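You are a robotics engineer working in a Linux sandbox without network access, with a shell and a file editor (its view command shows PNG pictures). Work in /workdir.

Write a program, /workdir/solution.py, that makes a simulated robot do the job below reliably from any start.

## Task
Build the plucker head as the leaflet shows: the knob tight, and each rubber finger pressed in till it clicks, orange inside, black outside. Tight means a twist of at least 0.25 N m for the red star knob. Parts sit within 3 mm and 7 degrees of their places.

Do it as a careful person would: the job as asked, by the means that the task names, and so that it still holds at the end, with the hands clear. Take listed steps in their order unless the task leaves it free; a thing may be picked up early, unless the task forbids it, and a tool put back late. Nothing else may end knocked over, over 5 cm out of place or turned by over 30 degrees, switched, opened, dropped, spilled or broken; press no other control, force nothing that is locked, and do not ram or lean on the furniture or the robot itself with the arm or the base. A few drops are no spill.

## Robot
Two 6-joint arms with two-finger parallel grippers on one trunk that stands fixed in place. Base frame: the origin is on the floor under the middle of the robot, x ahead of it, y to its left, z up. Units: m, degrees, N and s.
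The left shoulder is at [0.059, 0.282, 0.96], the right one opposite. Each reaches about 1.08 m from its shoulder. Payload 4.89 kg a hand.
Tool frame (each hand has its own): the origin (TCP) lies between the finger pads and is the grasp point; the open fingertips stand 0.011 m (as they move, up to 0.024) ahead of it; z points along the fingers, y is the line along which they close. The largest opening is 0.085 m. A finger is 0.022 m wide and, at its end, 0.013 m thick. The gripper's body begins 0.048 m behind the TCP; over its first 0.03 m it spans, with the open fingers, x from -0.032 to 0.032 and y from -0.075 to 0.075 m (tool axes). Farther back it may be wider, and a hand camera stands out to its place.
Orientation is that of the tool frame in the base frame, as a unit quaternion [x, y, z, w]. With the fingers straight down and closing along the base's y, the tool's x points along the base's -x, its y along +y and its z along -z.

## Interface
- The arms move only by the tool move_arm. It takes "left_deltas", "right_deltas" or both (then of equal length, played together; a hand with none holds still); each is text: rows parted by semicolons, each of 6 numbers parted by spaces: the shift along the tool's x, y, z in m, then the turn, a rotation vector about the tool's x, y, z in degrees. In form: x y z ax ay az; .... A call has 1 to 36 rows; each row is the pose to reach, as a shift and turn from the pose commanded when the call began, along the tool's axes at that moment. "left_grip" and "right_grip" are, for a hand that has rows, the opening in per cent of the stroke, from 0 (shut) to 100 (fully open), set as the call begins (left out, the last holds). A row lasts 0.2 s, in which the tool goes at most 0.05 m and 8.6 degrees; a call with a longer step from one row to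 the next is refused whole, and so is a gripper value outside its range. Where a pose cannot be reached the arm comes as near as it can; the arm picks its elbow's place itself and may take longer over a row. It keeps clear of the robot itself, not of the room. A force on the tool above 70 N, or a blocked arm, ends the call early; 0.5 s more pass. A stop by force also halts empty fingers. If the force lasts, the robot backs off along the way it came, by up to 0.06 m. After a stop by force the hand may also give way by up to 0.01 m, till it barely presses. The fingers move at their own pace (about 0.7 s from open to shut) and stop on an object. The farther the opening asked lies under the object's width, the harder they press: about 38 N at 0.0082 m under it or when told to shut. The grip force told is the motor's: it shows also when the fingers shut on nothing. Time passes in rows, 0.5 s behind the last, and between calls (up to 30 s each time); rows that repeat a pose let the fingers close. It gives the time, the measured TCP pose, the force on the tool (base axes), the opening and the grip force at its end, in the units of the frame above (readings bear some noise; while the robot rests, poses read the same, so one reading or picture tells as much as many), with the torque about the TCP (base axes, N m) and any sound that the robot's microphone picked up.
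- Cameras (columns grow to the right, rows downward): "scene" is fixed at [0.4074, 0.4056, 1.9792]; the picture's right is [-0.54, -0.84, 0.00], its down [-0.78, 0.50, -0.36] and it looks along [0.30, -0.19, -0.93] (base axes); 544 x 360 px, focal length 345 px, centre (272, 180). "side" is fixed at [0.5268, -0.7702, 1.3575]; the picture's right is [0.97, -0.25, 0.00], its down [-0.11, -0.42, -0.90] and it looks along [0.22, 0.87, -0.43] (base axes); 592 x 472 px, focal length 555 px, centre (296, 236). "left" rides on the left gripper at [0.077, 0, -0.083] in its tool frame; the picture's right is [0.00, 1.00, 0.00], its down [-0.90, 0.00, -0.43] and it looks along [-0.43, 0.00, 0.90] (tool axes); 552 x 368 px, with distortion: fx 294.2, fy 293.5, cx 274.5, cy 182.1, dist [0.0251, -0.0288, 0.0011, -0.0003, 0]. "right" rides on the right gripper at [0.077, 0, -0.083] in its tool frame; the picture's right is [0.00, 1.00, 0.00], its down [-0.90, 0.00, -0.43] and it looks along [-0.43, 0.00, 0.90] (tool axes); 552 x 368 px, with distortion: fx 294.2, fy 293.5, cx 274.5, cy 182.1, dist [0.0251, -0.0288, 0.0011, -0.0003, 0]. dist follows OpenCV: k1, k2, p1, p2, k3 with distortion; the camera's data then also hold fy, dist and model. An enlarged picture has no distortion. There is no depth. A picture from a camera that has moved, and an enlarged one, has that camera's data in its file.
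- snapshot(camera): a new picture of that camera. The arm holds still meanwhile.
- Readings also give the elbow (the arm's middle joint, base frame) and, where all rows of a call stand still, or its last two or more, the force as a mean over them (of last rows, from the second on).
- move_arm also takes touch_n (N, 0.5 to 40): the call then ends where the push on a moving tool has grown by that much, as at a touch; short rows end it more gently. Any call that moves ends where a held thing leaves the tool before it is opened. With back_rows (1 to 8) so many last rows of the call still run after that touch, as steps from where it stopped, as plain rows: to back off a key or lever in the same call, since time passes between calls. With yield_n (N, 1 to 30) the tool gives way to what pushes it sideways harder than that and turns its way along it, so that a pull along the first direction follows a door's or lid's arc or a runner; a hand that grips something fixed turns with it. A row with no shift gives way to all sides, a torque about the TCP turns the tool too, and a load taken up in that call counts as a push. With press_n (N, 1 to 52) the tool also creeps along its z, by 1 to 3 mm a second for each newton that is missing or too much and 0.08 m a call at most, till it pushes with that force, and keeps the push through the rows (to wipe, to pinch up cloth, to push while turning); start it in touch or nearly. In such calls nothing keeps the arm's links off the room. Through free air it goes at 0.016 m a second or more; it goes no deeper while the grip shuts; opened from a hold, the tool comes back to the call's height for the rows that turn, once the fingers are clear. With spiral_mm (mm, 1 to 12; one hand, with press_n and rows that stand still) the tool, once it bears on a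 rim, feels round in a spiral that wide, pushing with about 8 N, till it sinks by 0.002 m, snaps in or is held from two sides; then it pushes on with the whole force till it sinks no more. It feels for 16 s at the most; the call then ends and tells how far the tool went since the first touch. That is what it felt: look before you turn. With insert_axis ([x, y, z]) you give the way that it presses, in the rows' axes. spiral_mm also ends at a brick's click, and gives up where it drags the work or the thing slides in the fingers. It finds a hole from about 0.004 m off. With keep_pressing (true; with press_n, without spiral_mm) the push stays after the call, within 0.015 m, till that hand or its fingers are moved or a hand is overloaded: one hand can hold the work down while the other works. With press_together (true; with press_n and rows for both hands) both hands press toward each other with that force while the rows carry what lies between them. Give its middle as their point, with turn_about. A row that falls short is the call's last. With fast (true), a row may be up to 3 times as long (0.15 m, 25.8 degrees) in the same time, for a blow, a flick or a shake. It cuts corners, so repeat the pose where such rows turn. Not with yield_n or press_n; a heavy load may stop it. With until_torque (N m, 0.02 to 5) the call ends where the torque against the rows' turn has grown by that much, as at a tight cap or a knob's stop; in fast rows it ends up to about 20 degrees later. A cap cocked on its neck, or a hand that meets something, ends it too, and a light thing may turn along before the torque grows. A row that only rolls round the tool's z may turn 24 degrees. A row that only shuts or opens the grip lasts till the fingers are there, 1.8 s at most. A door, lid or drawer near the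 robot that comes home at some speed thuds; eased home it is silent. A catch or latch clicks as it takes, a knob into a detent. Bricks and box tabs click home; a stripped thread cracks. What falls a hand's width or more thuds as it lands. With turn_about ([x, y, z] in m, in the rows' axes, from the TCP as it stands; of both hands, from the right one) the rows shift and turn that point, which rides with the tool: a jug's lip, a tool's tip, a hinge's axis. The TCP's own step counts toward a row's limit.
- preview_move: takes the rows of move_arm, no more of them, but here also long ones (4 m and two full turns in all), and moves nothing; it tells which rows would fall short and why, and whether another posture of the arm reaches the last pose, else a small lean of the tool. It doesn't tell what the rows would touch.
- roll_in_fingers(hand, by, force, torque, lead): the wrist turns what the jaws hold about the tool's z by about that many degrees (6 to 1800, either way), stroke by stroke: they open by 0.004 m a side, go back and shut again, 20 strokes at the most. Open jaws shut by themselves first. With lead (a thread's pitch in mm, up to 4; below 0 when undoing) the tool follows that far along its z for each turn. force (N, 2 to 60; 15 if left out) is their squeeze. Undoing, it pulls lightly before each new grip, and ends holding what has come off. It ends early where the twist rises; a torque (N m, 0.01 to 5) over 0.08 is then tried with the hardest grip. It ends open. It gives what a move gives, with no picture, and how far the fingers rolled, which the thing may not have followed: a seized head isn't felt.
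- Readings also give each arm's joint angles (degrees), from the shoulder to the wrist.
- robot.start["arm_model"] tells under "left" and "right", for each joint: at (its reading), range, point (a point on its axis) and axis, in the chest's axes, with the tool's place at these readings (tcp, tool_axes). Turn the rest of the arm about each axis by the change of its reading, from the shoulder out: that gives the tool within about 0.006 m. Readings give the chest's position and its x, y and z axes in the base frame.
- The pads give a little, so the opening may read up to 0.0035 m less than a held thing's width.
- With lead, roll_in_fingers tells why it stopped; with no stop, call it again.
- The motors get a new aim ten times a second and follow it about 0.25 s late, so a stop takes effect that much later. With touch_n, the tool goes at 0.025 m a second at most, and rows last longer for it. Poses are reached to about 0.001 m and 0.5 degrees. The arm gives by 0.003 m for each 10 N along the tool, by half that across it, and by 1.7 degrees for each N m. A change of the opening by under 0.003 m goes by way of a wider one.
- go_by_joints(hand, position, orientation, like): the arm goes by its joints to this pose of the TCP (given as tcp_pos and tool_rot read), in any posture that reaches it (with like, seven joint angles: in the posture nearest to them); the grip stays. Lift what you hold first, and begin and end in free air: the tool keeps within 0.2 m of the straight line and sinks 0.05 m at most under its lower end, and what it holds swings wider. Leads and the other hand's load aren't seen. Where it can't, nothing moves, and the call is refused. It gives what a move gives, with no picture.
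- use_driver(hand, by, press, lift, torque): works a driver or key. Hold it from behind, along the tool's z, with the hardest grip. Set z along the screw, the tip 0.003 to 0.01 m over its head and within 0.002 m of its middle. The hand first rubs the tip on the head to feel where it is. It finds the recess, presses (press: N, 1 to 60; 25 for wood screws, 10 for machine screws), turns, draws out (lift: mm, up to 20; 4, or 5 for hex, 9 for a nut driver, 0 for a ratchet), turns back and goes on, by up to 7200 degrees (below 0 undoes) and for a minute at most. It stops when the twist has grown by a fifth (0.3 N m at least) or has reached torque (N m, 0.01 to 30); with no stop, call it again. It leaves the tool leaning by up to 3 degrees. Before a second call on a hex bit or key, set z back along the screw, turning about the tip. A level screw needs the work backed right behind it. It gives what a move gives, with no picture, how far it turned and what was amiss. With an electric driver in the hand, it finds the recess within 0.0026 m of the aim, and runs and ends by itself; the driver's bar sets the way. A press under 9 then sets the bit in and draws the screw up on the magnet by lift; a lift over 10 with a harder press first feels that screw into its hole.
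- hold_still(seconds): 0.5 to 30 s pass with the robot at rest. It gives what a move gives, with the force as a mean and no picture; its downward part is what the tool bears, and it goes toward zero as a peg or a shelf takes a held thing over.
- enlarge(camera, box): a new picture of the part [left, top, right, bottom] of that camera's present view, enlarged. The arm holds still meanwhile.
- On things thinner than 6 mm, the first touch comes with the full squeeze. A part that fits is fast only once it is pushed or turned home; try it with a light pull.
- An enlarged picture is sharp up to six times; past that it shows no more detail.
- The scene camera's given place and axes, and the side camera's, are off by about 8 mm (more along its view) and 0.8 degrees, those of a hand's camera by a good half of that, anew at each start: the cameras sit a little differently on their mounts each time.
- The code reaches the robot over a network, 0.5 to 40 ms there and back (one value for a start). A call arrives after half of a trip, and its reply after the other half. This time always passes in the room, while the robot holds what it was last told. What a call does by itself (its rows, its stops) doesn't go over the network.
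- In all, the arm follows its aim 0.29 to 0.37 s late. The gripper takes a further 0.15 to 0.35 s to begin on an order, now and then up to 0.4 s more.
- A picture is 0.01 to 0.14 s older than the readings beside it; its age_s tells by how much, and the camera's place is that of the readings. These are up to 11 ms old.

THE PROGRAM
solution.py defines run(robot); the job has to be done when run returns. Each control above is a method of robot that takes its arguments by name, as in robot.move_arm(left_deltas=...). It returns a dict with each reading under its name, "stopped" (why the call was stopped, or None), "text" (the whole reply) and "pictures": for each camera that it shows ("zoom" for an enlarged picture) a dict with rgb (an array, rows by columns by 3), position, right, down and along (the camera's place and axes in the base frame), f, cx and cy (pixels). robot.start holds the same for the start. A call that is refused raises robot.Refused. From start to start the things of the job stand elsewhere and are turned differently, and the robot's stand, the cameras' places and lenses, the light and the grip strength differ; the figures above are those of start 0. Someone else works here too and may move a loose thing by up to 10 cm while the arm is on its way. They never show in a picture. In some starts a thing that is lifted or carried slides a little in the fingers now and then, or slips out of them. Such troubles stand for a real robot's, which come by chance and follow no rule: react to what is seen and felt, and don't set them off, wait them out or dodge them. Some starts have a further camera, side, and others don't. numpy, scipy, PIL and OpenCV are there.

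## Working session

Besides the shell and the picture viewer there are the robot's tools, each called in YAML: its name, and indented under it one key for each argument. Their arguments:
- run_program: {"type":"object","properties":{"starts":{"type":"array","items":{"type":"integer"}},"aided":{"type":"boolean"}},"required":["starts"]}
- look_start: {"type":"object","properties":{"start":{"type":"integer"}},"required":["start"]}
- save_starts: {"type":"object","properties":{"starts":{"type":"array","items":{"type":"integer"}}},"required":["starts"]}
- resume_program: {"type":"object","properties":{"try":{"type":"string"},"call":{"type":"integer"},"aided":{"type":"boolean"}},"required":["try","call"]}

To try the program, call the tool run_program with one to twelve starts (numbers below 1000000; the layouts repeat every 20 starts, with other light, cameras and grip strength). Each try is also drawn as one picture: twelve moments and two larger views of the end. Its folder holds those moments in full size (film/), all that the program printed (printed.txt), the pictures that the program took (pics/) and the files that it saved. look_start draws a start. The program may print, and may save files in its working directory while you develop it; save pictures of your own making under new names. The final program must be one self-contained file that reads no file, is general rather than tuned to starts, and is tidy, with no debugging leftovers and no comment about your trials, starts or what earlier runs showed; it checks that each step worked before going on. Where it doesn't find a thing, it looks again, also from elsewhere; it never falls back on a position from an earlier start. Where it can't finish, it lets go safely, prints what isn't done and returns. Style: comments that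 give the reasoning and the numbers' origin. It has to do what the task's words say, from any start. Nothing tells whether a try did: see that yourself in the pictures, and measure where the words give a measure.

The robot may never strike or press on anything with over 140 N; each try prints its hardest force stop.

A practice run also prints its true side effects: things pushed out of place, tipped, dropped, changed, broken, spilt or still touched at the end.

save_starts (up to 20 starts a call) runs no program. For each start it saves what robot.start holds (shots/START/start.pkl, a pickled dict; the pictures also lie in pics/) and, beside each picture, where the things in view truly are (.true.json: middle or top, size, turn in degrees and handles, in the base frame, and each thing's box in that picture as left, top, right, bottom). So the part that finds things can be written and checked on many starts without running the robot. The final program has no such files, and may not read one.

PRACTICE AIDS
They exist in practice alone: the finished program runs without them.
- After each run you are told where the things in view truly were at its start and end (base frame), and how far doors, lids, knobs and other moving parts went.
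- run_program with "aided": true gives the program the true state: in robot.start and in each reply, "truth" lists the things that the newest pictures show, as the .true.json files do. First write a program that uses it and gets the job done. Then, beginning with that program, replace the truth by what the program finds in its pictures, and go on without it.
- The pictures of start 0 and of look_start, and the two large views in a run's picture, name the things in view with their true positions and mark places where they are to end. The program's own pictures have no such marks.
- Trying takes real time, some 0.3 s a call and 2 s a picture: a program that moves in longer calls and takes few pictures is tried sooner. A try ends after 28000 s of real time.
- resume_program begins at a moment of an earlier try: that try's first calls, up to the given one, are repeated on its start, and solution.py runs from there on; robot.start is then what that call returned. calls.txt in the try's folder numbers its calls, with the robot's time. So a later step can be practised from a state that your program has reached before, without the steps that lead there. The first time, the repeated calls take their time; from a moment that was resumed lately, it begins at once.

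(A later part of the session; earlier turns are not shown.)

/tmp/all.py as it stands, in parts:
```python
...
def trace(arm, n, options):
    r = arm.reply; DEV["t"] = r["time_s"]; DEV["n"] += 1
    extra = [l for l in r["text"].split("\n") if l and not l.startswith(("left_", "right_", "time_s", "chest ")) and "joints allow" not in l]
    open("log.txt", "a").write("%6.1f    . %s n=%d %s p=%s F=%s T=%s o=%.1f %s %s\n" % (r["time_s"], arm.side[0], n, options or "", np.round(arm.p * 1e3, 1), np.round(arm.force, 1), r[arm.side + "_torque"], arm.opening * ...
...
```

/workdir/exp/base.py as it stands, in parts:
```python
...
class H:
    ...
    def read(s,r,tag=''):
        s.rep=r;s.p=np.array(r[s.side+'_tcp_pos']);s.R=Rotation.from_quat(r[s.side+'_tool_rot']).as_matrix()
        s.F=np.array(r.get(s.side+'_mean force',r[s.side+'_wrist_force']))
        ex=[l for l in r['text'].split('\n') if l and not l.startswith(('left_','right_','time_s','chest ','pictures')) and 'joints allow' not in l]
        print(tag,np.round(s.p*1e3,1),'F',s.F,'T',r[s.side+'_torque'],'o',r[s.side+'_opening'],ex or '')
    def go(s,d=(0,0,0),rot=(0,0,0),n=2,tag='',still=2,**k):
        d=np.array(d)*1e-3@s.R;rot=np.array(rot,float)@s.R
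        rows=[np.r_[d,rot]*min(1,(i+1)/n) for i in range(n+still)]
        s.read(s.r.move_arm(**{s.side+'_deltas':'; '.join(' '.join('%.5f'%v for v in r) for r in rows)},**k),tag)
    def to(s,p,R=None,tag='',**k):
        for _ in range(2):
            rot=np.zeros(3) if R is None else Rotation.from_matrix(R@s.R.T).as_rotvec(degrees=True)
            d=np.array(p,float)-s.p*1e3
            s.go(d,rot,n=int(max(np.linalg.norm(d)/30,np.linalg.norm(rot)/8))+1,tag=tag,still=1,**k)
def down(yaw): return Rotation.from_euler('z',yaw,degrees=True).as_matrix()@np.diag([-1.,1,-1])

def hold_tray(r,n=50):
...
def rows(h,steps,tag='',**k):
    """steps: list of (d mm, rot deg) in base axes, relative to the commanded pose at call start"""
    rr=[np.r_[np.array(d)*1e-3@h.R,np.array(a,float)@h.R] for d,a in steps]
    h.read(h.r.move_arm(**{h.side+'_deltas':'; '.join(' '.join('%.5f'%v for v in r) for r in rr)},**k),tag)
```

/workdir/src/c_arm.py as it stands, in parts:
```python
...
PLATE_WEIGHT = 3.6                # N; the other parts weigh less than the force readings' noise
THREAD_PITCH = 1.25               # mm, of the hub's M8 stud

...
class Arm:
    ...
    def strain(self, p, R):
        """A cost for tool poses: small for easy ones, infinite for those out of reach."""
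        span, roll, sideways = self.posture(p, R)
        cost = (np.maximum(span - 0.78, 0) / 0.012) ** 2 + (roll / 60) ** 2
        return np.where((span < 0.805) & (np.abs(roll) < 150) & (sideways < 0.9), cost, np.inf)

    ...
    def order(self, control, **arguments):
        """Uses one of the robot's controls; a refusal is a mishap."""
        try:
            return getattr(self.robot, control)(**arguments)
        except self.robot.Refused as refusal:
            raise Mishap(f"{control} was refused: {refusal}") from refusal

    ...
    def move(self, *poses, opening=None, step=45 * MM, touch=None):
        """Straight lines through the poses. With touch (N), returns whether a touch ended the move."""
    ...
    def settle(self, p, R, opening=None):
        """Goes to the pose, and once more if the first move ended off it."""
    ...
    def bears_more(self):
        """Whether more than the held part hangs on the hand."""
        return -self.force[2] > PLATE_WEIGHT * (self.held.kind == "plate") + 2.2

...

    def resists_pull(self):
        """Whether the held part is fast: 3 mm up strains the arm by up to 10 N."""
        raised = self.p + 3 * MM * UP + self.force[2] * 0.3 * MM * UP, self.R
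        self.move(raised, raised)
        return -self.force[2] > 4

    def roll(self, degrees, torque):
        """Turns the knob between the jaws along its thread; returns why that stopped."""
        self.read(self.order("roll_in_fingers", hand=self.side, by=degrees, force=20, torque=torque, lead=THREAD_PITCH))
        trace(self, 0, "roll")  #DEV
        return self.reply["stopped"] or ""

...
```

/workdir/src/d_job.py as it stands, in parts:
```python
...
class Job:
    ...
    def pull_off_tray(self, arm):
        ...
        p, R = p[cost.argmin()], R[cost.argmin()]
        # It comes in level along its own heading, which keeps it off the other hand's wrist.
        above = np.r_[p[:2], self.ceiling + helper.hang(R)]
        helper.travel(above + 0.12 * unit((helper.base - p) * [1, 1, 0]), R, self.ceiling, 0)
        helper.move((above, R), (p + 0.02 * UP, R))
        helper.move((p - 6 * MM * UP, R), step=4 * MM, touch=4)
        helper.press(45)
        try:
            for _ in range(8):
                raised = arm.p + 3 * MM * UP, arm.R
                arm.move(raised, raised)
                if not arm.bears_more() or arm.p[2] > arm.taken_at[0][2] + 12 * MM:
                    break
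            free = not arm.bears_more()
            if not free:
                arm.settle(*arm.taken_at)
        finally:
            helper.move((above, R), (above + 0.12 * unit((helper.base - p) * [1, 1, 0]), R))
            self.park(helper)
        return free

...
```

resume_program:
  try: "019_start59"
  call: 168
  aided: true

```text
start 59: the program ran to its end; ended at 308 s after 36 calls; force stops 0; side effects: plucker left is still touched; picture: runs/029_start59/film.png
truly, at the start (base frame, m): plucker hub middle [0.747, 0.02, 0.891], turned -90.0 degrees; blue seal ring middle [0.704, 0.521, 0.846], turned -148.0 degrees; white finger plate middle [0.832, 0.325, 0.859], turned -70.0 degrees; brass washer middle [0.648, 0.341, 0.849], turned -150.0 degrees; red star knob middle [0.63, 0.193, 0.853], turned 70.0 degrees; black rubber finger middle [0.751, -0.118, 0.888], turned 155.0 degrees; black rubber finger middle [0.624, -0.231, 0.888], turned 53.0 degrees; black rubber finger middle [0.625, -0.334, 0.888], turned -1.0 degrees; black rubber finger middle [0.67, -0.09, 0.888], turned 101.0 degrees; black rubber finger middle [0.825, -0.36, 0.894], turned 139.0 degrees; black rubber finger middle [0.816, -0.092, 0.888], turned 99.0 degrees; black rubber finger middle [0.857, 0.013, 0.888], turned 93.0 degrees; black rubber finger middle [0.824, -0.3, 0.894], turned -90.0 degrees; orange rubber finger middle [0.642, -0.158, 0.888], turned -80.0 degrees; orange rubber finger middle [0.634, -0.035, 0.888], turned 104.0 degrees; orange rubber finger middle [0.845, -0.476, 0.888], turned -43.0 degrees
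truly, at the end (base frame, m): plucker hub middle [0.747, 0.02, 0.891], turned -90.0 degrees; white finger plate middle [0.747, 0.02, 0.904], turned -91.0 degrees; brass washer middle [0.651, 0.343, 0.849], turned -150.0 degrees; red star knob middle [0.63, 0.193, 0.853], turned 71.0 degrees; black rubber finger middle [0.751, -0.118, 0.888], turned 155.0 degrees; black rubber finger middle [0.624, -0.231, 0.888], turned 53.0 degrees; black rubber finger middle [0.625, -0.334, 0.888], turned -1.0 degrees; black rubber finger middle [0.67, -0.09, 0.888], turned 101.0 degrees; black rubber finger middle [0.825, -0.36, 0.894], turned 139.0 degrees; black rubber finger middle [0.816, -0.092, 0.888], turned 99.0 degrees; black rubber finger middle [0.659, 0.14, 0.889], turned 100.0 degrees; black rubber finger middle [0.824, -0.3, 0.894], turned -90.0 degrees; orange rubber finger middle [0.642, -0.158, 0.888], turned -80.0 degrees; orange rubber finger middle [0.634, -0.035, 0.888], turned 104.0 degrees; orange rubber finger middle [0.845, -0.476, 0.888], turned -43.0 degrees; orange rubber finger middle [0.734, -0.435, 0.888], turned 141.0 degrees
4] T [-0.01, 0.01, 0.01] o 0.0 
 [ 450.2 -550.  1150.3] F [-0.05 -0.1  -0.15] T [0.03, -0.01, -0.01] o 0.0851 
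 [647.5 340.7 899.7] F [0.2 0.1 0.7] T [-0.01, 0.0, -0.01] o 0.0512 
 [647.5 340.8 899.6] F [-0.2 -0.6  0.1] T [0.0, 0.01, -0.01] o 0.0512 
press [778.7 268.8 869.9] F [-6.47 -4.9  39.48] T [-0.03, 0.08, -0.05] o 0.0 
 [648.2 341.3 867.6] F [ 0.1  0.3 -0.7] T [0.0, -0.02, 0.01] o 0.0512 
 [648.4 341.  866.7] F [-0.3  0.4  0.7] T [0.02, -0.01, 0.02] o 0.0512 
shut [648.5 340.6 867. ] F [ 0.78 -1.65  0.2 ] T [-0.02, 0.06, 0.02] o 0.0362 
up [648.5 340.6 867. ] F [ 2.89 -2.49 -7.01] T [-0.07, -0.01, -0.02] o 0.0362 
across -2 [648.4 340.6 867. ] F [ 9.46 -2.81 -8.45] T [-0.01, 0.0, 0.02] o 0.0362 
across -2 [648.4 340.6 867. ] F [15.75 -2.83 -9.45] T [-0.08, -0.03, 0.0] o 0.0362 
across -2 [648.1 340.7 867.1] F [ 21.16  -3.13 -11.04] T [-0.05, -0.1, 0.0] o 0.0362 
across -2 [646.7 340.9 867.3] F [ 23.56  -1.65 -11.91] T [-0.04, -0.14, 0.04] o 0.0362 
across 4 [646.8 340.9 867.4] F [12.51 -0.21 -9.43] T [-0.02, -0.13, 0.07] o 0.0362 
across 4 [647.  340.9 867.4] F [-1.55  1.2  -5.23] T [0.0, -0.06, 0.1] o 0.0362 
across 2 [647.6 340.8 867.5] F [-7.29 -0.84 -4.64] T [-0.03, -0.03, 0.11] o 0.0362 
across 2 [648.5 341.  867.4] F [-10.23   1.93  -6.18] T [0.01, -0.06, 0.05] o 0.0362 
across 2 [650.  341.3 867.5] F [-14.34   2.24  -3.62] T [0.02, 0.0, -0.02] o 0.0362 
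across 2 [651.2 341.5 867.4] F [-16.83   2.31  -2.99] T [0.06, -0.01, -0.06] o 0.0362 
across -4 [651.1 341.5 867.4] F [-7.13  0.97 -4.72] T [0.01, 0.01, -0.07] o 0.0362 
across -4 [651.  341.5 867.5] F [ 6.52  1.11 -6.92] T [0.01, -0.02, -0.06] o 0.0362 
up [651.  341.5 867.5] F [  8.46   0.79 -13.61] T [0.03, -0.12, -0.05] o 0.0362 
open [651.  341.1 867.6] F [ 0.02  0.25 -0.2 ] T [-0.01, -0.02, 0.01] o 0.0509 
 [645.8 340.5 905.1] F [-0.1  0.  -0.2] T [-0.02, -0.01, -0.01] o 0.0509 
 [647.7 341.1 900.2] F [ 0.1  0.2 -0.3] T [-0.01, 0.01, 0.02] o 0.0509 
 [647.8 340.  873.2] F [0.2 0.1 0.8] T [0.0, -0.02, -0.02] o 0.0509 
 [648.7 341.2 872.6] F [-0.5 -0.9  2.1] T [0.07, 0.0, -0.03] o 0.0509 
shut [649.1 339.7 878.1] F [-0.07 -2.96 11.29] T [-0.04, 0.03, 0.03] o 0.0 
up [649.2 339.8 878.1] F [-0.93 -4.49  9.88] T [-0.07, 0.06, 0.01] o 0.0 
along -2 [649.2 339.7 878.1] F [-1.06 -1.23  9.79] T [-0.03, 0.08, 0.07] o 0.0 
up [649.  339.3 878.1] F [0.41 1.41 3.35] T [-0.01, 0.01, 0.0] o 0.0 ['stopped in row 4 (left hand): the held thing left the tool; the commanded pose is now the measured one']
```

```bash
cd /workdir && cat exp/base.py > solution.py; cat >> solution.py <<'E'

def run(robot):
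    h=H(robot);r=H(robot,'right')
    R=Rotation.from_euler('y',-10,degrees=True).as_matrix()@down(0)
    h.to((620,341,900),R,left_grip=0)
    hold_tray(r,52)
    h.to((618,341,882),R)
    for k in range(14):
        h.go((0,0,-2.5),tag='down')
        if h.F[2]>58 or h.p[2]<0.866: break
    robot.enlarge(camera='left',box=[200,150,350,250])
    robot.enlarge(camera='side',box=[250,310,350,390]) if 'side' in robot.start['pictures'] else 0
    h.go((0,0,40),n=8,tag='up')
    robot.enlarge(camera='left',box=[200,150,350,250])
E
```

```text
(no output)
```

resume_program:
  try: "019_start59"
  call: 168
  aided: true

```text
start 59: the program ran to its end; ended at 293 s after 28 calls; force stops 1, the hardest at 70 N; side effects: plucker left is still touched; picture: runs/030_start59/film.png
truly, at the start (base frame, m): plucker hub middle [0.747, 0.02, 0.891], turned -90.0 degrees; blue seal ring middle [0.704, 0.521, 0.846], turned -148.0 degrees; white finger plate middle [0.832, 0.325, 0.859], turned -70.0 degrees; brass washer middle [0.648, 0.341, 0.849], turned -150.0 degrees; red star knob middle [0.63, 0.193, 0.853], turned 70.0 degrees; black rubber finger middle [0.751, -0.118, 0.888], turned 155.0 degrees; black rubber finger middle [0.624, -0.231, 0.888], turned 53.0 degrees; black rubber finger middle [0.625, -0.334, 0.888], turned -1.0 degrees; black rubber finger middle [0.67, -0.09, 0.888], turned 101.0 degrees; black rubber finger middle [0.825, -0.36, 0.894], turned 139.0 degrees; black rubber finger middle [0.816, -0.092, 0.888], turned 99.0 degrees; black rubber finger middle [0.857, 0.013, 0.888], turned 93.0 degrees; black rubber finger middle [0.824, -0.3, 0.894], turned -90.0 degrees; orange rubber finger middle [0.642, -0.158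, 0.888], turned -80.0 degrees; orange rubber finger middle [0.634, -0.035, 0.888], turned 104.0 degrees; orange rubber finger middle [0.845, -0.476, 0.888], turned -43.0 degrees
truly, at the end (base frame, m): plucker hub middle [0.747, 0.02, 0.891], turned -90.0 degrees; white finger plate middle [0.747, 0.02, 0.904], turned -91.0 degrees; brass washer middle [0.649, 0.342, 0.848], turned -150.0 degrees; red star knob middle [0.63, 0.193, 0.853], turned 71.0 degrees; black rubber finger middle [0.751, -0.118, 0.888], turned 155.0 degrees; black rubber finger middle [0.624, -0.231, 0.888], turned 53.0 degrees; black rubber finger middle [0.625, -0.334, 0.888], turned -1.0 degrees; black rubber finger middle [0.67, -0.09, 0.888], turned 101.0 degrees; black rubber finger middle [0.825, -0.36, 0.894], turned 139.0 degrees; black rubber finger middle [0.816, -0.092, 0.888], turned 99.0 degrees; black rubber finger middle [0.659, 0.14, 0.889], turned 100.0 degrees; black rubber finger middle [0.824, -0.3, 0.894], turned -90.0 degrees; orange rubber finger middle [0.642, -0.158, 0.888], turned -80.0 degrees; orange rubber finger middle [0.634, -0.035, 0.888], turned 104.0 degrees; orange rubber finger middle [0.845, -0.476, 0.888], turned -43.0 degrees; orange rubber finger middle [0.734, -0.435, 0.888], turned 141.0 degrees
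 [650.3 343.5 894. ] F [-0.09 -0.1  -0.14] T [-0.01, 0.01, 0.01] o 0.0 
 [ 450.2 -550.  1150.3] F [-0.05 -0.1  -0.15] T [0.03, -0.01, -0.01] o 0.0851 
 [619.3 341.1 900.5] F [0.2 0.1 0.7] T [-0.01, 0.0, -0.01] o 0.0 
 [620.1 341.1 899.3] F [0.1 0.  0.2] T [-0.01, -0.03, -0.01] o 0.0 
press [778.7 269.4 869.8] F [-7.67 -3.51 39.82] T [0.08, 0.12, -0.08] o 0.0001 
 [617.4 339.4 882.5] F [ 0.8 -0.1 -0.5] T [-0.02, -0.04, -0.02] o 0.0 
 [618.  341.6 881.9] F [ 0.1  0.3 -0.1] T [-0.01, 0.01, 0.04] o 0.0 
down [618.6 341.7 879.1] F [ 0.05  0.08 -0.04] T [0.01, -0.01, 0.03] o 0.0 
down [618.3 341.3 877.3] F [-0.14 -0.19  0.  ] T [0.0, -0.01, -0.03] o 0.0 
down [618.  341.7 875.6] F [-0.09  0.5   2.21] T [0.02, -0.03, 0.01] o 0.0 
down [617.9 341.7 875.4] F [-1.67 -0.86  8.34] T [-0.01, -0.1, 0.01] o 0.0 
down [617.9 341.6 875.2] F [-3.04  1.   12.39] T [0.01, -0.1, 0.02] o 0.0 
down [618.  341.6 875.1] F [-5.38  1.14 19.11] T [0.02, -0.18, -0.01] o 0.0 
down [617.9 341.6 875. ] F [-6.36  1.62 23.79] T [0.06, -0.2, 0.04] o 0.0 
down [617.9 341.6 874.8] F [-7.35  1.39 27.75] T [0.05, -0.25, 0.02] o 0.0 
down [617.8 341.6 874.6] F [-8.35 -1.11 32.49] T [-0.02, -0.29, 0.03] o 0.0 
down [617.7 341.5 874.3] F [-9.86  1.44 39.12] T [0.04, -0.33, 0.05] o 0.0 
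down [617.7 341.5 874.1] F [-11.31   1.46  43.7 ] T [0.04, -0.39, 0.03] o 0.0 
down [617.6 341.4 873.8] F [-12.45   1.42  48.18] T [0.01, -0.43, 0.06] o 0.0 
down [618.6 342.  874.1] F [-1.5 -0.2  6.1] T [-0.01, -0.04, 0.03] o 0.0 ['stops so far: 1, the hardest at 70 N', 'stopped in row 2 (left hand): the force on the tool passed its limit at 70 N (the readings are from after the stop); the commanded pose is now the measured one']
down [618.6 342.  874. ] F [-5.32  0.36 12.62] T [-0.02, -0.05, -0.01] o 0.0 ['stops so far: 1, the hardest at 70 N']
up [618.3 342.6 909.9] F [-0.08 -0.03 -0.14] T [-0.02, -0.03, 0.02] o 0.0 ['stops so far: 1, the hardest at 70 N']
```

```bash
cd /workdir && cat exp/base.py > solution.py; cat >> solution.py <<'E'

def run(robot):
    import io,contextlib
    h=H(robot);r=H(robot,'right')
    with contextlib.redirect_stdout(io.StringIO()):
        h.to((648,341,900),down(90),left_grip=60)
        hold_tray(r,52)
    for cycle in range(8):
        with contextlib.redirect_stdout(io.StringIO()):
            h.to((648.3,341,866.5),down(90),left_grip=55);h.go(tag='shut',still=6,left_grip=0)
            z0=h.p[2]
            h.go((1.0,0,7),tag='up')
        h.read(robot.hold_still(seconds=1),'a')
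        with contextlib.redirect_stdout(io.StringIO()):
            for k in range(3):
                rows(h,[((s*3,0,0),(0,0,0)) for s in (1,1,-1,-1)*8]+[((0,0,0),(0,0,0))]*3)
        h.read(robot.hold_still(seconds=20),'b')
        if h.rep['left_opening']<0.02 or h.F[2]>-2: break
        with contextlib.redirect_stdout(io.StringIO()):
            h.go((0,0,-6));h.go(still=6,left_grip=55)
    robot.enlarge(camera='left',box=[200,150,350,250])
E
```

```text
(no output)
```

resume_program:
  try: "019_start59"
  call: 168
  aided: true

```text
start 59: the program ran to its end; ended at 482 s after 52 calls; force stops 0; side effects: plucker left is still touched; plucker washer is still touched; picture: runs/031_start59/film.png
truly, at the start (base frame, m): plucker hub middle [0.747, 0.02, 0.891], turned -90.0 degrees; blue seal ring middle [0.704, 0.521, 0.846], turned -148.0 degrees; white finger plate middle [0.832, 0.325, 0.859], turned -70.0 degrees; brass washer middle [0.648, 0.341, 0.849], turned -150.0 degrees; red star knob middle [0.63, 0.193, 0.853], turned 70.0 degrees; black rubber finger middle [0.751, -0.118, 0.888], turned 155.0 degrees; black rubber finger middle [0.624, -0.231, 0.888], turned 53.0 degrees; black rubber finger middle [0.625, -0.334, 0.888], turned -1.0 degrees; black rubber finger middle [0.67, -0.09, 0.888], turned 101.0 degrees; black rubber finger middle [0.825, -0.36, 0.894], turned 139.0 degrees; black rubber finger middle [0.816, -0.092, 0.888], turned 99.0 degrees; black rubber finger middle [0.857, 0.013, 0.888], turned 93.0 degrees; black rubber finger middle [0.824, -0.3, 0.894], turned -90.0 degrees; orange rubber finger middle [0.642, -0.158, 0.888], turned -80.0 degrees; orange rubber finger middle [0.634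, -0.035, 0.888], turned 104.0 degrees; orange rubber finger middle [0.845, -0.476, 0.888], turned -43.0 degrees
truly, at the end (base frame, m): plucker hub middle [0.747, 0.02, 0.891], turned -90.0 degrees; white finger plate middle [0.747, 0.02, 0.904], turned -91.0 degrees; brass washer middle [0.65, 0.339, 0.869], turned -96.0 degrees; red star knob middle [0.63, 0.193, 0.853], turned 72.0 degrees; black rubber finger middle [0.751, -0.118, 0.888], turned 155.0 degrees; black rubber finger middle [0.624, -0.231, 0.888], turned 53.0 degrees; black rubber finger middle [0.625, -0.334, 0.888], turned -1.0 degrees; black rubber finger middle [0.67, -0.09, 0.888], turned 101.0 degrees; black rubber finger middle [0.825, -0.36, 0.894], turned 139.0 degrees; black rubber finger middle [0.816, -0.092, 0.888], turned 99.0 degrees; black rubber finger middle [0.659, 0.14, 0.889], turned 100.0 degrees; black rubber finger middle [0.824, -0.3, 0.894], turned -90.0 degrees; orange rubber finger middle [0.642, -0.158, 0.888], turned -80.0 degrees; orange rubber finger middle [0.634, -0.035, 0.888], turned 104.0 degrees; orange rubber finger middle [0.845, -0.476, 0.888], turned -43.0 degrees; orange rubber finger middle [0.734, -0.435, 0.888], turned 141.0 degrees
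 [650.3 343.5 894. ] F [-0.09 -0.1  -0.14] T [-0.01, 0.01, 0.01] o 0.0 
 [ 450.2 -550.  1150.3] F [-0.05 -0.1  -0.15] T [0.03, -0.01, -0.01] o 0.0851 
a [648.4 341.3 867.1] F [  2.06  -2.44 -12.92] T [-0.06, -0.22, 0.03] o 0.0359 
b [649.7 341.8 869.2] F [ -0.34   3.74 -14.94] T [0.09, -0.01, -0.03] o 0.0359 
a [649.6 340.5 866.9] F [  4.88  -1.65 -13.68] T [0.02, -0.11, -0.01] o 0.036 
b [649.9 340.4 868.7] F [  0.3    1.17 -14.41] T [0.01, 0.0, 0.0] o 0.036 
a [649.6 341.4 867.3] F [  7.06   0.76 -12.03] T [0.0, -0.11, 0.01] o 0.0359 
b [649.9 341.1 868.6] F [  2.88   1.22 -13.69] T [0.03, -0.06, 0.02] o 0.0359 
a [653.3 340.3 868.7] F [ 18.16  -0.24 -14.3 ] T [-0.02, -0.23, 0.14] o 0.0116 
b [650.3 340.5 870. ] F [ 0.9   2.11 -0.01] T [0.1, 0.08, 0.15] o 0.0116
```

```bash
cd /workdir && tail -55 runs/031_start59/calls.txt | cut -c1-160 | tail -28; ls runs/031_start59/film
```

```text
193 329.5 s hold_still
194 337.1 s move_arm
195 344.7 s move_arm
196 352.3 s move_arm
197 372.8 s hold_still
198 374.1 s move_arm
199 377.1 s move_arm
200 378.1 s move_arm
201 379.1 s move_arm
202 381.7 s move_arm
203 383.1 s move_arm
204 384.6 s hold_still
205 392.2 s move_arm
206 399.8 s move_arm
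207 407.3 s move_arm
208 427.8 s hold_still
209 429.2 s move_arm
210 431.8 s move_arm
211 432.8 s move_arm
212 433.8 s move_arm
213 440.7 s move_arm
214 442.1 s move_arm
215 443.6 s hold_still
216 451.2 s move_arm
217 458.8 s move_arm
218 461.5 s move_arm
219 482.0 s hold_still
220 482.0 s enlarge
00_247s.png
01_260s.png
02_275s.png
03_290s.png
04_318s.png
05_337s.png
06_373s.png
07_400s.png
08_428s.png
09_451s.png
10_482s.png
11_482s.png
```

View /workdir/runs/031_start59/film.png

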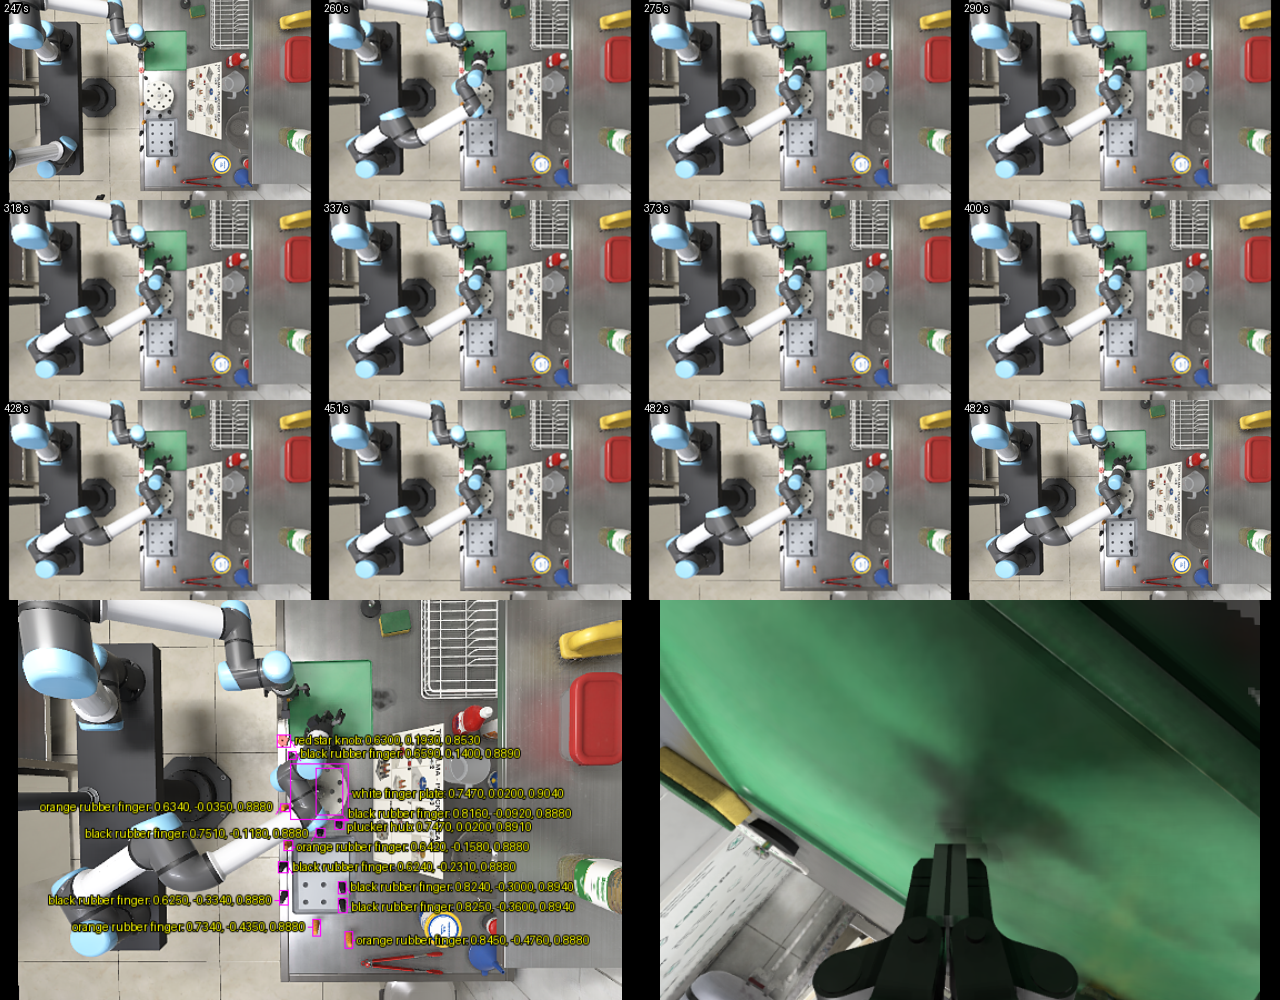

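```bash
cd /workdir && cat exp/base.py > solution.py; cat >> solution.py <<'E'

def run(robot):
    import io,contextlib
    h=H(robot);r=H(robot,'right')
    def see(tag):
        rep=robot.enlarge(camera='left',box=[205,150,345,250])
        print(tag,[(t['centre'],t['foot_top_z'],t['tilt'],t['yaw']) for t in rep.get('truth',[]) if 'washer' in t['name']])
    with contextlib.redirect_stdout(io.StringIO()):
        h.to((648,341,900),down(90),left_grip=60)
        hold_tray(r,52)
    for cycle in range(6):
        with contextlib.redirect_stdout(io.StringIO()):
            h.to((648.8,341,866.5),down(90),left_grip=55)
        see('open')
        with contextlib.redirect_stdout(io.StringIO()):
            h.go(tag='shut',still=6,left_grip=0)
            h.go((1.0,0,7),tag='up')
        h.read(robot.hold_still(seconds=1),'a');see('')
        with contextlib.redirect_stdout(io.StringIO()):
            for k in range(3):
                rows(h,[((s*3,0,0),(0,0,0)) for s in (1,1,-1,-1)*8]+[((0,0,0),(0,0,0))]*3)
        h.read(robot.hold_still(seconds=1),'b');see('')
        h.read(robot.hold_still(seconds=20),'c');see('')
        if h.rep['left_opening']<0.02 or h.F[2]>-2: break
        with contextlib.redirect_stdout(io.StringIO()):
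            h.go((0,0,-4));h.go(still=6,left_grip=55)
E
```

```text
(no output)
```

resume_program:
  try: "019_start59"
  call: 168
  aided: true

```text
start 59: the program ran to its end; ended at 489 s after 71 calls; force stops 0; side effects: plucker left is still touched; plucker washer is still touched; picture: runs/032_start59/film.png
truly, at the start (base frame, m): plucker hub middle [0.747, 0.02, 0.891], turned -90.0 degrees; blue seal ring middle [0.704, 0.521, 0.846], turned -148.0 degrees; white finger plate middle [0.832, 0.325, 0.859], turned -70.0 degrees; brass washer middle [0.648, 0.341, 0.849], turned -150.0 degrees; red star knob middle [0.63, 0.193, 0.853], turned 70.0 degrees; black rubber finger middle [0.751, -0.118, 0.888], turned 155.0 degrees; black rubber finger middle [0.624, -0.231, 0.888], turned 53.0 degrees; black rubber finger middle [0.625, -0.334, 0.888], turned -1.0 degrees; black rubber finger middle [0.67, -0.09, 0.888], turned 101.0 degrees; black rubber finger middle [0.825, -0.36, 0.894], turned 139.0 degrees; black rubber finger middle [0.816, -0.092, 0.888], turned 99.0 degrees; black rubber finger middle [0.857, 0.013, 0.888], turned 93.0 degrees; black rubber finger middle [0.824, -0.3, 0.894], turned -90.0 degrees; orange rubber finger middle [0.642, -0.158, 0.888], turned -80.0 degrees; orange rubber finger middle [0.634, -0.035, 0.888], turned 104.0 degrees; orange rubber finger middle [0.845, -0.476, 0.888], turned -43.0 degrees
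truly, at the end (base frame, m): plucker hub middle [0.747, 0.02, 0.891], turned -90.0 degrees; white finger plate middle [0.747, 0.02, 0.904], turned -91.0 degrees; brass washer middle [0.65, 0.342, 0.863], turned -150.0 degrees; red star knob middle [0.63, 0.194, 0.853], turned 71.0 degrees; black rubber finger middle [0.751, -0.118, 0.888], turned 155.0 degrees; black rubber finger middle [0.624, -0.231, 0.888], turned 53.0 degrees; black rubber finger middle [0.625, -0.334, 0.888], turned -1.0 degrees; black rubber finger middle [0.67, -0.09, 0.888], turned 101.0 degrees; black rubber finger middle [0.825, -0.36, 0.894], turned 139.0 degrees; black rubber finger middle [0.816, -0.092, 0.888], turned 99.0 degrees; black rubber finger middle [0.659, 0.14, 0.889], turned 100.0 degrees; black rubber finger middle [0.824, -0.3, 0.894], turned -90.0 degrees; orange rubber finger middle [0.642, -0.158, 0.888], turned -80.0 degrees; orange rubber finger middle [0.634, -0.035, 0.888], turned 104.0 degrees; orange rubber finger middle [0.845, -0.476, 0.888], turned -43.0 degrees; orange rubber finger middle [0.734, -0.435, 0.888], turned 141.0 degrees
 [650.3 343.5 894. ] F [-0.09 -0.1  -0.14] T [-0.01, 0.01, 0.01] o 0.0 
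 [ 450.2 -550.  1150.3] F [-0.05 -0.1  -0.15] T [0.03, -0.01, -0.01] o 0.0851 
open [([0.648, 0.341, 0.849], [0.845, 0.854], 0, -150.0)]
a [648.8 341.4 867.2] F [ -3.18   1.84 -14.2 ] T [0.05, -0.16, 0.01] o 0.0359 
 [([0.649, 0.341, 0.849], [0.845, 0.854], 0, -150.0)]
b [650.7 341.9 868.4] F [ -0.02   4.25 -15.81] T [0.11, 0.0, 0.01] o 0.0359 
 [([0.65, 0.342, 0.851], [0.846, 0.855], 0, -150.0)]
c [650.5 341.7 869.1] F [ -0.45   3.99 -14.77] T [0.07, 0.04, 0.02] o 0.0359 
 [([0.65, 0.342, 0.851], [0.847, 0.856], 0, -150.0)]
open [([0.651, 0.342, 0.851], [0.847, 0.856], 0, -150.0)]
a [650.5 341.1 867.8] F [  4.38   1.24 -13.49] T [0.0, -0.13, -0.01] o 0.036 
 [([0.651, 0.342, 0.851], [0.847, 0.856], 0, -150.0)]
b [650.5 341.3 868.5] F [  3.74   1.06 -16.04] T [0.03, -0.07, 0.01] o 0.036 
 [([0.651, 0.342, 0.852], [0.848, 0.857], 0, -150.0)]
c [650.6 341.1 869.6] F [  3.72   0.73 -15.3 ] T [0.0, -0.06, 0.02] o 0.036 
 [([0.651, 0.342, 0.853], [0.849, 0.858], 0, -150.0)]
open [([0.651, 0.342, 0.853], [0.849, 0.858], 0, -150.0)]
a [650.7 340.8 867.2] F [  3.9    0.87 -13.97] T [0.02, -0.05, 0.0] o 0.036 
 [([0.651, 0.342, 0.853], [0.849, 0.858], 0, -150.0)]
b [650.9 340.8 868.2] F [  0.83   1.2  -15.3 ] T [-0.01, -0.03, 0.03] o 0.036 
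 [([0.651, 0.342, 0.854], [0.85, 0.859], 0, -150.0)]
c [651.2 340.4 874. ] F [  0.86   1.09 -14.07] T [0.0, -0.03, 0.01] o 0.036 
 [([0.651, 0.341, 0.86], [0.855, 0.864], 0, -150.0)]
open [([0.651, 0.342, 0.856], [0.852, 0.861], 0, -150.0)]
a [649.4 340.1 873.3] F [ 0.21  0.08 -0.54] T [0.0, -0.01, 0.02] o 0.0354 
 [([0.65, 0.341, 0.862], [0.858, 0.867], 0, -150.0)]
b [650.  340.5 874. ] F [ 0.   -0.17 -0.62] T [-0.01, 0.0, -0.04] o 0.0354 
 [([0.65, 0.342, 0.863], [0.859, 0.868], 0, -150.0)]
c [650.  340.5 874. ] F [ 0.    0.02 -0.67] T [0.0, 0.01, -0.01] o 0.0354 
 [([0.65, 0.342, 0.863], [0.859, 0.868], 0, -150.0)]
```

```bash
cd /workdir && cat exp/base.py > solution.py; cat >> solution.py <<'E'

def run(robot):
    import io,contextlib
    h=H(robot)
    def see(tag):
        rep=robot.enlarge(camera='left',box=[205,150,345,250])
        print(tag,[(t['centre'],t['tilt'],t['yaw']) for t in rep.get('truth',[]) if 'washer' in t['name']])
    with contextlib.redirect_stdout(io.StringIO()):
        h.to((648,341,900),down(75),left_grip=60)
        h.to((648,341,869.5),down(75),left_grip=60)
        h.go(tag='shut',still=6,left_grip=0)
    h.go((0,0,7),tag='up');see('')
    for cycle in range(30):
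        h.read(robot.hold_still(seconds=30),'%d'%cycle)
        if h.rep['left_opening']<0.02 or h.F[2]>-1.2: break
    see('')
    h.go((0,0,7),tag='up');see('')
    h.read(robot.hold_still(seconds=1),'end')
E
```

```text
(no output)
```

resume_program:
  try: "019_start59"
  call: 168
  aided: true

```text
start 59: the program ran to its end; ended at 1174 s after 41 calls; force stops 0; side effects: plucker washer is still touched; picture: runs/033_start59/film.png
truly, at the start (base frame, m): plucker hub middle [0.747, 0.02, 0.891], turned -90.0 degrees; blue seal ring middle [0.704, 0.521, 0.846], turned -148.0 degrees; white finger plate middle [0.832, 0.325, 0.859], turned -70.0 degrees; brass washer middle [0.648, 0.341, 0.849], turned -150.0 degrees; red star knob middle [0.63, 0.193, 0.853], turned 70.0 degrees; black rubber finger middle [0.751, -0.118, 0.888], turned 155.0 degrees; black rubber finger middle [0.624, -0.231, 0.888], turned 53.0 degrees; black rubber finger middle [0.625, -0.334, 0.888], turned -1.0 degrees; black rubber finger middle [0.67, -0.09, 0.888], turned 101.0 degrees; black rubber finger middle [0.825, -0.36, 0.894], turned 139.0 degrees; black rubber finger middle [0.816, -0.092, 0.888], turned 99.0 degrees; black rubber finger middle [0.857, 0.013, 0.888], turned 93.0 degrees; black rubber finger middle [0.824, -0.3, 0.894], turned -90.0 degrees; orange rubber finger middle [0.642, -0.158, 0.888], turned -80.0 degrees; orange rubber finger middle [0.634, -0.035, 0.888], turned 104.0 degrees; orange rubber finger middle [0.845, -0.476, 0.888], turned -43.0 degrees
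truly, at the end (base frame, m): plucker hub middle [0.747, 0.02, 0.891], turned -90.0 degrees; white finger plate middle [0.747, 0.02, 0.904], turned -91.0 degrees; brass washer middle [0.648, 0.341, 0.864], turned -150.0 degrees; red star knob middle [0.626, 0.193, 0.854], turned 75.0 degrees; black rubber finger middle [0.751, -0.118, 0.888], turned 155.0 degrees; black rubber finger middle [0.624, -0.231, 0.888], turned 53.0 degrees; black rubber finger middle [0.625, -0.334, 0.888], turned -1.0 degrees; black rubber finger middle [0.67, -0.09, 0.888], turned 101.0 degrees; black rubber finger middle [0.825, -0.36, 0.894], turned 139.0 degrees; black rubber finger middle [0.816, -0.092, 0.888], turned 99.0 degrees; black rubber finger middle [0.659, 0.14, 0.889], turned 100.0 degrees; black rubber finger middle [0.824, -0.3, 0.894], turned -90.0 degrees; orange rubber finger middle [0.642, -0.158, 0.888], turned -80.0 degrees; orange rubber finger middle [0.634, -0.035, 0.888], turned 104.0 degrees; orange rubber finger middle [0.845, -0.476, 0.888], turned -43.0 degrees; orange rubber finger middle [0.734, -0.435, 0.888], turned 141.0 degrees
0.7 875.1] F [-0.13  0.04 -3.7 ] T [0.02, 0.19, 0.04] o 0.0347 
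1 [648.4 340.7 875.2] F [-0.08  0.04 -3.51] T [-0.01, 0.17, 0.0] o 0.0347 
2 [648.4 340.7 875.2] F [-0.04  0.09 -3.36] T [0.0, 0.11, -0.02] o 0.0347 
3 [648.4 340.7 875.3] F [-0.03  0.03 -3.3 ] T [-0.04, 0.09, 0.02] o 0.0347 
4 [648.4 340.7 875.3] F [-0.07  0.08 -3.17] T [0.01, 0.08, 0.01] o 0.0347 
5 [648.4 340.7 875.3] F [-0.01  0.05 -3.08] T [-0.01, 0.1, 0.02] o 0.0347 
6 [648.4 340.7 875.3] F [-0.01  0.14 -3.08] T [0.01, 0.06, 0.0] o 0.0347 
7 [648.4 340.7 875.4] F [ 0.    0.06 -2.96] T [-0.02, 0.05, 0.01] o 0.0347 
8 [648.4 340.7 875.4] F [-0.01  0.   -3.  ] T [0.0, 0.02, 0.02] o 0.0347 
9 [648.5 340.7 875.4] F [ 0.02  0.05 -2.93] T [-0.03, 0.02, 0.03] o 0.0347 
10 [648.5 340.7 875.4] F [ 0.01  0.02 -2.93] T [0.02, -0.02, 0.03] o 0.0347 
11 [648.5 340.7 875.4] F [ 0.03  0.09 -2.86] T [-0.01, 0.03, 0.03] o 0.0347 
12 [648.5 340.7 875.4] F [-0.03  0.06 -2.88] T [0.0, 0.01, 0.02] o 0.0347 
13 [648.5 340.7 875.4] F [ 0.07  0.07 -2.85] T [0.02, 0.0, 0.05] o 0.0347 
14 [648.5 340.7 875.4] F [ 0.04  0.08 -2.83] T [-0.01, -0.02, 0.02] o 0.0347 
15 [648.5 340.7 875.4] F [ 0.04  0.09 -2.86] T [0.01, 0.0, 0.01] o 0.0347 
16 [648.5 340.7 875.4] F [ 0.06  0.05 -2.88] T [0.02, 0.02, 0.03] o 0.0347 
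17 [648.5 340.7 875.4] F [ 0.04  0.1  -2.82] T [0.01, 0.02, 0.01] o 0.0347 
18 [648.5 340.7 875.4] F [ 0.04  0.04 -2.84] T [-0.01, -0.01, 0.03] o 0.0347 
19 [648.5 340.7 875.4] F [-0.03  0.01 -2.83] T [-0.04, -0.01, 0.03] o 0.0347 
20 [648.5 340.7 875.4] F [ 0.02  0.06 -2.86] T [0.02, 0.0, 0.02] o 0.0347 
21 [648.5 340.7 875.4] F [-0.01  0.07 -2.86] T [0.0, -0.02, 0.02] o 0.0347 
22 [648.5 340.7 875.4] F [ 0.01  0.07 -2.91] T [0.05, -0.01, -0.02] o 0.0347 
23 [648.5 340.7 875.4] F [ 0.04  0.04 -2.9 ] T [0.0, 0.02, 0.03] o 0.0347 
24 [648.5 340.7 875.4] F [ 0.06  0.04 -2.94] T [-0.03, 0.0, -0.01] o 0.0347 
25 [648.4 340.7 875.4] F [ 0.04  0.02 -2.97] T [-0.01, 0.03, 0.02] o 0.0347 
26 [648.4 340.7 875.3] F [ 0.03  0.   -3.02] T [0.0, 0.04, 0.02] o 0.0347 
27 [648.4 340.7 875.3] F [ 0.03  0.02 -3.02] T [0.01, 0.07, 0.03] o 0.0347 
28 [648.4 340.7 875.3] F [ 0.02  0.04 -3.07] T [0.04, 0.11, 0.02] o 0.0347 
29 [647.8 340.2 876.5] F [ 0.07 -0.37 -2.7 ] T [-0.04, 0.12, -0.17] o 0.0347 
 [([0.648, 0.341, 0.856], 6, -150.0)]
up [648.  340.2 884.5] F [ 0.24 -0.31 -2.55] T [-0.01, 0.0, -0.07] o 0.0347 
 [([0.648, 0.341, 0.864], 6, -150.0)]
end [648.  340.2 884.4] F [ 0.23 -0.37 -3.15] T [-0.06, 0.03, -0.07] o 0.0347
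```

```bash
cd /workdir && ls runs/025_start19 | head; grep -n "hold tray" -B14 -A22 runs/025_start19/log.txt | cut -c1-220 | head -70; grep -h "grip_force" -r runs/025_start19/printed.txt | head -3; grep -c . runs/025_start19/calls.txt; tail -5 runs/025_start19/calls.txt
```

```text
calls.txt
film
film.png
pics
printed.txt
solution.py
134
130 190.5 s move_arm
131 192.0 s move_arm
132 193.4 s move_arm
133 195.1 s move_arm
134 195.1 s snapshotgrep: runs/025_start19/log.txt: No such file or directory
```

```bash
cd /workdir && tail -25 runs/025_start19/printed.txt | cut -c1-200; tail -32 runs/025_start19/solution.py; ls runs/024_start19 | head -5;  grep -n "hold tray" -B14 -A22 runs/024_start19/log.txt | cut -c1-200 | head -60
```

```text
 [653.6 342.5 872.5] F [ 2.9   0.92 -6.05] T [0.04, -0.06, -0.02] o 0.036 
 [765.3 266.9 870.1] F [-5.77 -2.63 35.18] T [0.11, 0.06, 0.04] o 0.0 
[[-0.51 -0.86  0.04]
 [-0.86  0.51  0.02]
 [-0.03 -0.02 -1.  ]]
open [654.5 342.9 871.8] F [-0.16  0.07 -0.19] T [-0.03, -0.01, -0.02] o 0.0515 
 [647.2 342.1 875.3] F [ 0.1 -0.4 -0.1] T [-0.01, 0.02, 0.02] o 0.0515 
 [647.4 341.  871.1] F [-0.9 -0.3 -0.6] T [-0.01, -0.01, 0.01] o 0.0515 
down [647.4 340.9 864.1] F [-0.85  0.43  2.82] T [-0.03, 0.0, -0.01] o 0.0515 ["stopped in row 8 (left hand): the force on the tool changed by as much as was asked; the commanded pose now lies on the 
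up [647.6 341.  866.7] F [0.08 0.21 0.29] T [0.03, -0.03, -0.01] o 0.0515 
shut [651.  338.9 867.9] F [ 8.86 -5.56  0.99] T [-0.08, -0.06, -0.02] o 0.0361 
press [765.2 266.8 869.9] F [-7.55 -2.98 49.52] T [0.13, 0.05, 0.0] o 0.0 
up1 [651.  339.  867.9] F [10.71 -5.71 -1.72] T [-0.1, -0.14, -0.01] o 0.0361 
up1 [651.  339.  867.9] F [13.56 -4.91 -5.  ] T [-0.08, -0.18, -0.01] o 0.0361 
up1 [651.  338.9 868. ] F [13.35 -2.26 -6.95] T [-0.01, -0.19, 0.0] o 0.0361 
up1 [651. 339. 868.] F [12.48 -5.76 -8.41] T [-0.06, -0.14, 0.05] o 0.0361 
up1 [651.  339.  868.2] F [ 12.97  -5.99 -10.47] T [-0.04, -0.13, 0.0] o 0.0361 
up1 [650.9 338.9 868.9] F [15.26 -5.51 -9.82] T [-0.04, -0.2, 0.03] o 0.0361 
up1 [650.7 338.7 870.3] F [ 15.22  -5.36 -10.17] T [-0.08, -0.17, -0.01] o 0.0361 
up1 [650.7 338.7 871.7] F [ 12.17  -6.24 -10.57] T [-0.07, -0.17, 0.0] o 0.0361 
up1 [650.5 338.6 872.9] F [ 12.01  -5.95 -10.65] T [-0.07, -0.15, -0.02] o 0.0361 
up1 [647.2 340.7 878.5] F [ 4.72 -2.55 -3.05] T [0.06, 0.0, -0.02] o 0.0 ['stopped in row 4 (left hand): the held thing left the tool; the commanded pose is now the measured one']
from scipy.spatial.transform import Rotation
np.set_printoptions(precision=2,suppress=True,linewidth=200)
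class H:
    def __init__(s,robot,side='left'):
        s.r,s.side=robot,side;s.read(robot.start)
    def read(s,r,tag=''):
        s.rep=r;s.p=np.array(r[s.side+'_tcp_pos']);s.R=Rotation.from_quat(r[s.side+'_tool_rot']).as_matrix()
        s.F=np.array(r.get(s.side+'_mean force',r[s.side+'_wrist_force']))
        ex=[l for l in r['text'].split('\n') if l and not l.startswith(('left_','right_','time_s','chest ','pictures')) and 'joints allow' not in l]
        print(tag,np.round(s.p*1e3,1),'F',s.F,'T',r[s.side+'_torque'],'o',r[s.side+'_opening'],ex or '')
    def go(s,d=(0,0,0),rot=(0,0,0),n=2,tag='',still=2,**k):
        d=np.array(d)*1e-3@s.R;rot=np.array(rot,float)@s.R
        rows=[np.r_[d,rot]*min(1,(i+1)/n) for i in range(n+still)]
        s.read(s.r.move_arm(**{s.side+'_deltas':'; '.join(' '.join('%.5f'%v for v in r) for r in rows)},**k),tag)
    def to(s,p,R=None,tag='',**k):
        for _ in range(2):
            rot=np.zeros(3) if R is None else Rotation.from_matrix(R@s.R.T).as_rotvec(degrees=True)
            d=np.array(p,float)-s.p*1e3
            s.go(d,rot,n=int(max(np.linalg.norm(d)/30,np.linalg.norm(rot)/8))+1,tag=tag,still=1,**k)
def down(yaw): return Rotation.from_euler('z',yaw,degrees=True).as_matrix()@np.diag([-1.,1,-1])
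def run(robot):
    h=H(robot);r=H(robot,'right');R=h.R.copy();print(R)
    h.go(tag='open',still=4,left_grip=60)
    h.to((647.8,341.4,872),R)
    h.go((0,0,-9),n=6,touch_n=3,tag='down')
    h.go((0,0,3),tag='up')
    h.go(tag='shut',still=6,left_grip=0)
    r.go(tag='press',still=8,press_n=50,keep_pressing=True,insert_axis=(np.array([0,0,-1.])@r.R).tolist())
    for k in range(16):
        h.go((0,0,1),tag='up1')
        if h.rep['left_opening']<0.02: break
    robot.snapshot(camera='left')
calls.txt
film
film.png
log.txt
pics
140- 140.8    . l n=4 {'left_grip': 99.99999999999999} p=[ 679.5   27.2 1012.8] F=[-0.5  0.  -0.1] T=[0.02, 0.01, -0.01] o=84.9  
141- 142.9    . l n=7 {'left_grip': 99.99999999999999} p=[ 737.7   30.1 1028.5] F=[-0.4 -0.8  0.5] T=[-0.04, -0.02, 0.04] o=84.9  
142- 142.9 [0.97]
143- 142.9 inspect plate [748.2  20.1 888.6] tilt 0.1 yaw -0.3 0.97
144- 146.8    . l n=15 {'left_grip': 60.0} p=[650.2 341.2 990.1] F=[ 1.   0.3 -0.6] T=[-0.03, -0.02, 0.0] o=50.7  
145- 148.1    . l n=3  p=[648.9 343.  911.9] F=[-0.8 -0.3 -1.1] T=[-0.03, 0.0, 0.02] o=50.7  
146- 148.1 last look left washer [648.7 342.  845.2] tilt 1.2 yaw -0.2 0.80 [-0.18  0.24  0.1 ] cost 0.90
147- 149.2    . l n=2  p=[647.8 340.2 912.2] F=[-0.6 -0.1 -0.3] T=[0.0, 0.01, -0.02] o=50.7  
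148- 150.3    . l n=2  p=[647.5 341.6 911.2] F=[0.1 0.4 0.7] T=[0.0, 0.0, 0.0] o=50.7  
149- 152.8    . l n=7 {'touch_n': 6} p=[647.5 341.4 871.1] F=[ 0.2 -0.4  0. ] T=[-0.02, -0.03, -0.01] o=50.7  
150- 154.2    . l n=1 {'left_grip': 0.0} p=[647.6 341.4 871.2] F=[ 0.2 -0.1 -0. ] T=[0.01, -0.01, -0.01] o=35.8  
151- 155.5    . l n=3  p=[647.2 341.5 875.4] F=[-0.1  0.2 -3.3] T=[0.08, 0.15, 0.06] o=35.8  
152- 155.5 lifted [-0.13  0.23 -3.34]
153- 156.5    . l n=2  p=[648.2 341.8 871.5] F=[-0.1 -0.3 -2.8] T=[0.03, 0.02, -0.07] o=35.8  
154: 156.5 hold tray 15.65 [0.76 0.27 0.84] [ 0.16  0.62 -0.77]
155- 161.3    . r n=20 {'right_grip': 0.0} p=[677.8 185.6 990.7] F=[0.4 0.7 0.2] T=[0.0, 0.0, 0.0] o=0.0  
156- 163.3    . r n=7  p=[764.5 268.  898.8] F=[-0.4  0.8 -0.6] T=[0.01, 0.01, -0.02] o=0.0  
157- 165.8    . r n=9 {'touch_n': 4} p=[765.9 267.6 870.9] F=[0.5 0.2 1. ] T=[-0.03, 0.01, 0.0] o=0.0  
158- 168.8    . r n=12 {'press_n': 45, 'keep_pressing': True, 'insert_axis': [0.4543, 0.4565, 0.765]} p=[765.2 266.9 870. ] F=[-5.3 -2.  35.4] T=[0.11, 0.04, -0.07] o=0.0  
159- 170.1    . l n=3  p=[647.8 341.2 872.7] F=[  6.5   0.8 -10. ] T=[0.05, -0.08, 0.05] o=35.8  
160- 171.4    . l n=3  p=[646.5 341.9 879.6] F=[ 0.9 -0.7 -2.4] T=[0.01, 0.04, -0.01] o=0.3 stopped in row 3 (left hand): the held thing left the tool; the commanded pose is now the measured one ['sto
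161- 173.5    . r n=7  p=[682.6 187.  968.8] F=[ 0.9  0.  -0.5] T=[0.04, 0.02, 0.01] o=0.0  
162- 174.5    . r n=2  p=[682.5 188.  991.1] F=[ 0.1  0.  -0.3] T=[-0.02, 0.0, 0.01] o=0.0  
163- 179.2    . r n=20  p=[ 443.4 -545.7 1146. ] F=[ 0.2 -0.4 -1.3] T=[0.04, 0.04, -0.02] o=0.0  
164- 180.2    . r n=2  p=[ 451.1 -550.8 1149. ] F=[-0.9 -0.6 -0.6] T=[0.02, -0.01, 0.06] o=0.0  
```

```bash
cd /workdir && cp -r src src_v3 && python3 - <<'E'
import re
p='/workdir/src/c_arm.py';s=open(p).read()
old=s[s.index('    def resists_pull(self):'):s.index('    def roll(self, degrees, torque):')]
new='''    def pull(self, newtons, seconds):
        """Strains the arm upwards by as much as gives that force on a fixed thing, and waits."""
        self.move((self.p + (newtons + self.force[2]) * GIVE * UP, self.R))
        self.read(self.order("hold_still", seconds=seconds))
        trace(self, 0, "pull")  #DEV

    def resists_pull(self):
        """Whether the held part is fast. The joints' friction takes up about half of the first strain."""
        self.pull(10, 0.5)
        return -self.force[2] > 3.5

'''
s=s.replace(old,new)
s=s.replace('''THREAD_PITCH = 1.25''','''GIVE = 0.3 * MM                   # of the arm, per newton along the tool
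THREAD_PITCH = 1.25''')
open(p,'w').write(s)

p='/workdir/src/d_job.py';s=open(p).read()
old=s[s.index('        try:\n            for _ in range(8):\n                raised = arm.p + 3 * MM * UP'):s.index('        finally:\n            helper.move((above, R), (above + 0.12')]
new='''        try:
            # A steady pull lets it creep out, while the pads hold no more than 10 N on brass.
            for _ in range(60):
                arm.pull(7.5, 20 if arm.bears_more() else 1)
                if arm.p[2] > arm.taken_at[0][2] + 10 * MM:
                    break
            free = not arm.bears_more()
            if not free:
                arm.settle(*arm.taken_at)
'''
s=s.replace(old,new)
open(p,'w').write(s)
E
python3 build.py
```

```text
1546 lines
```

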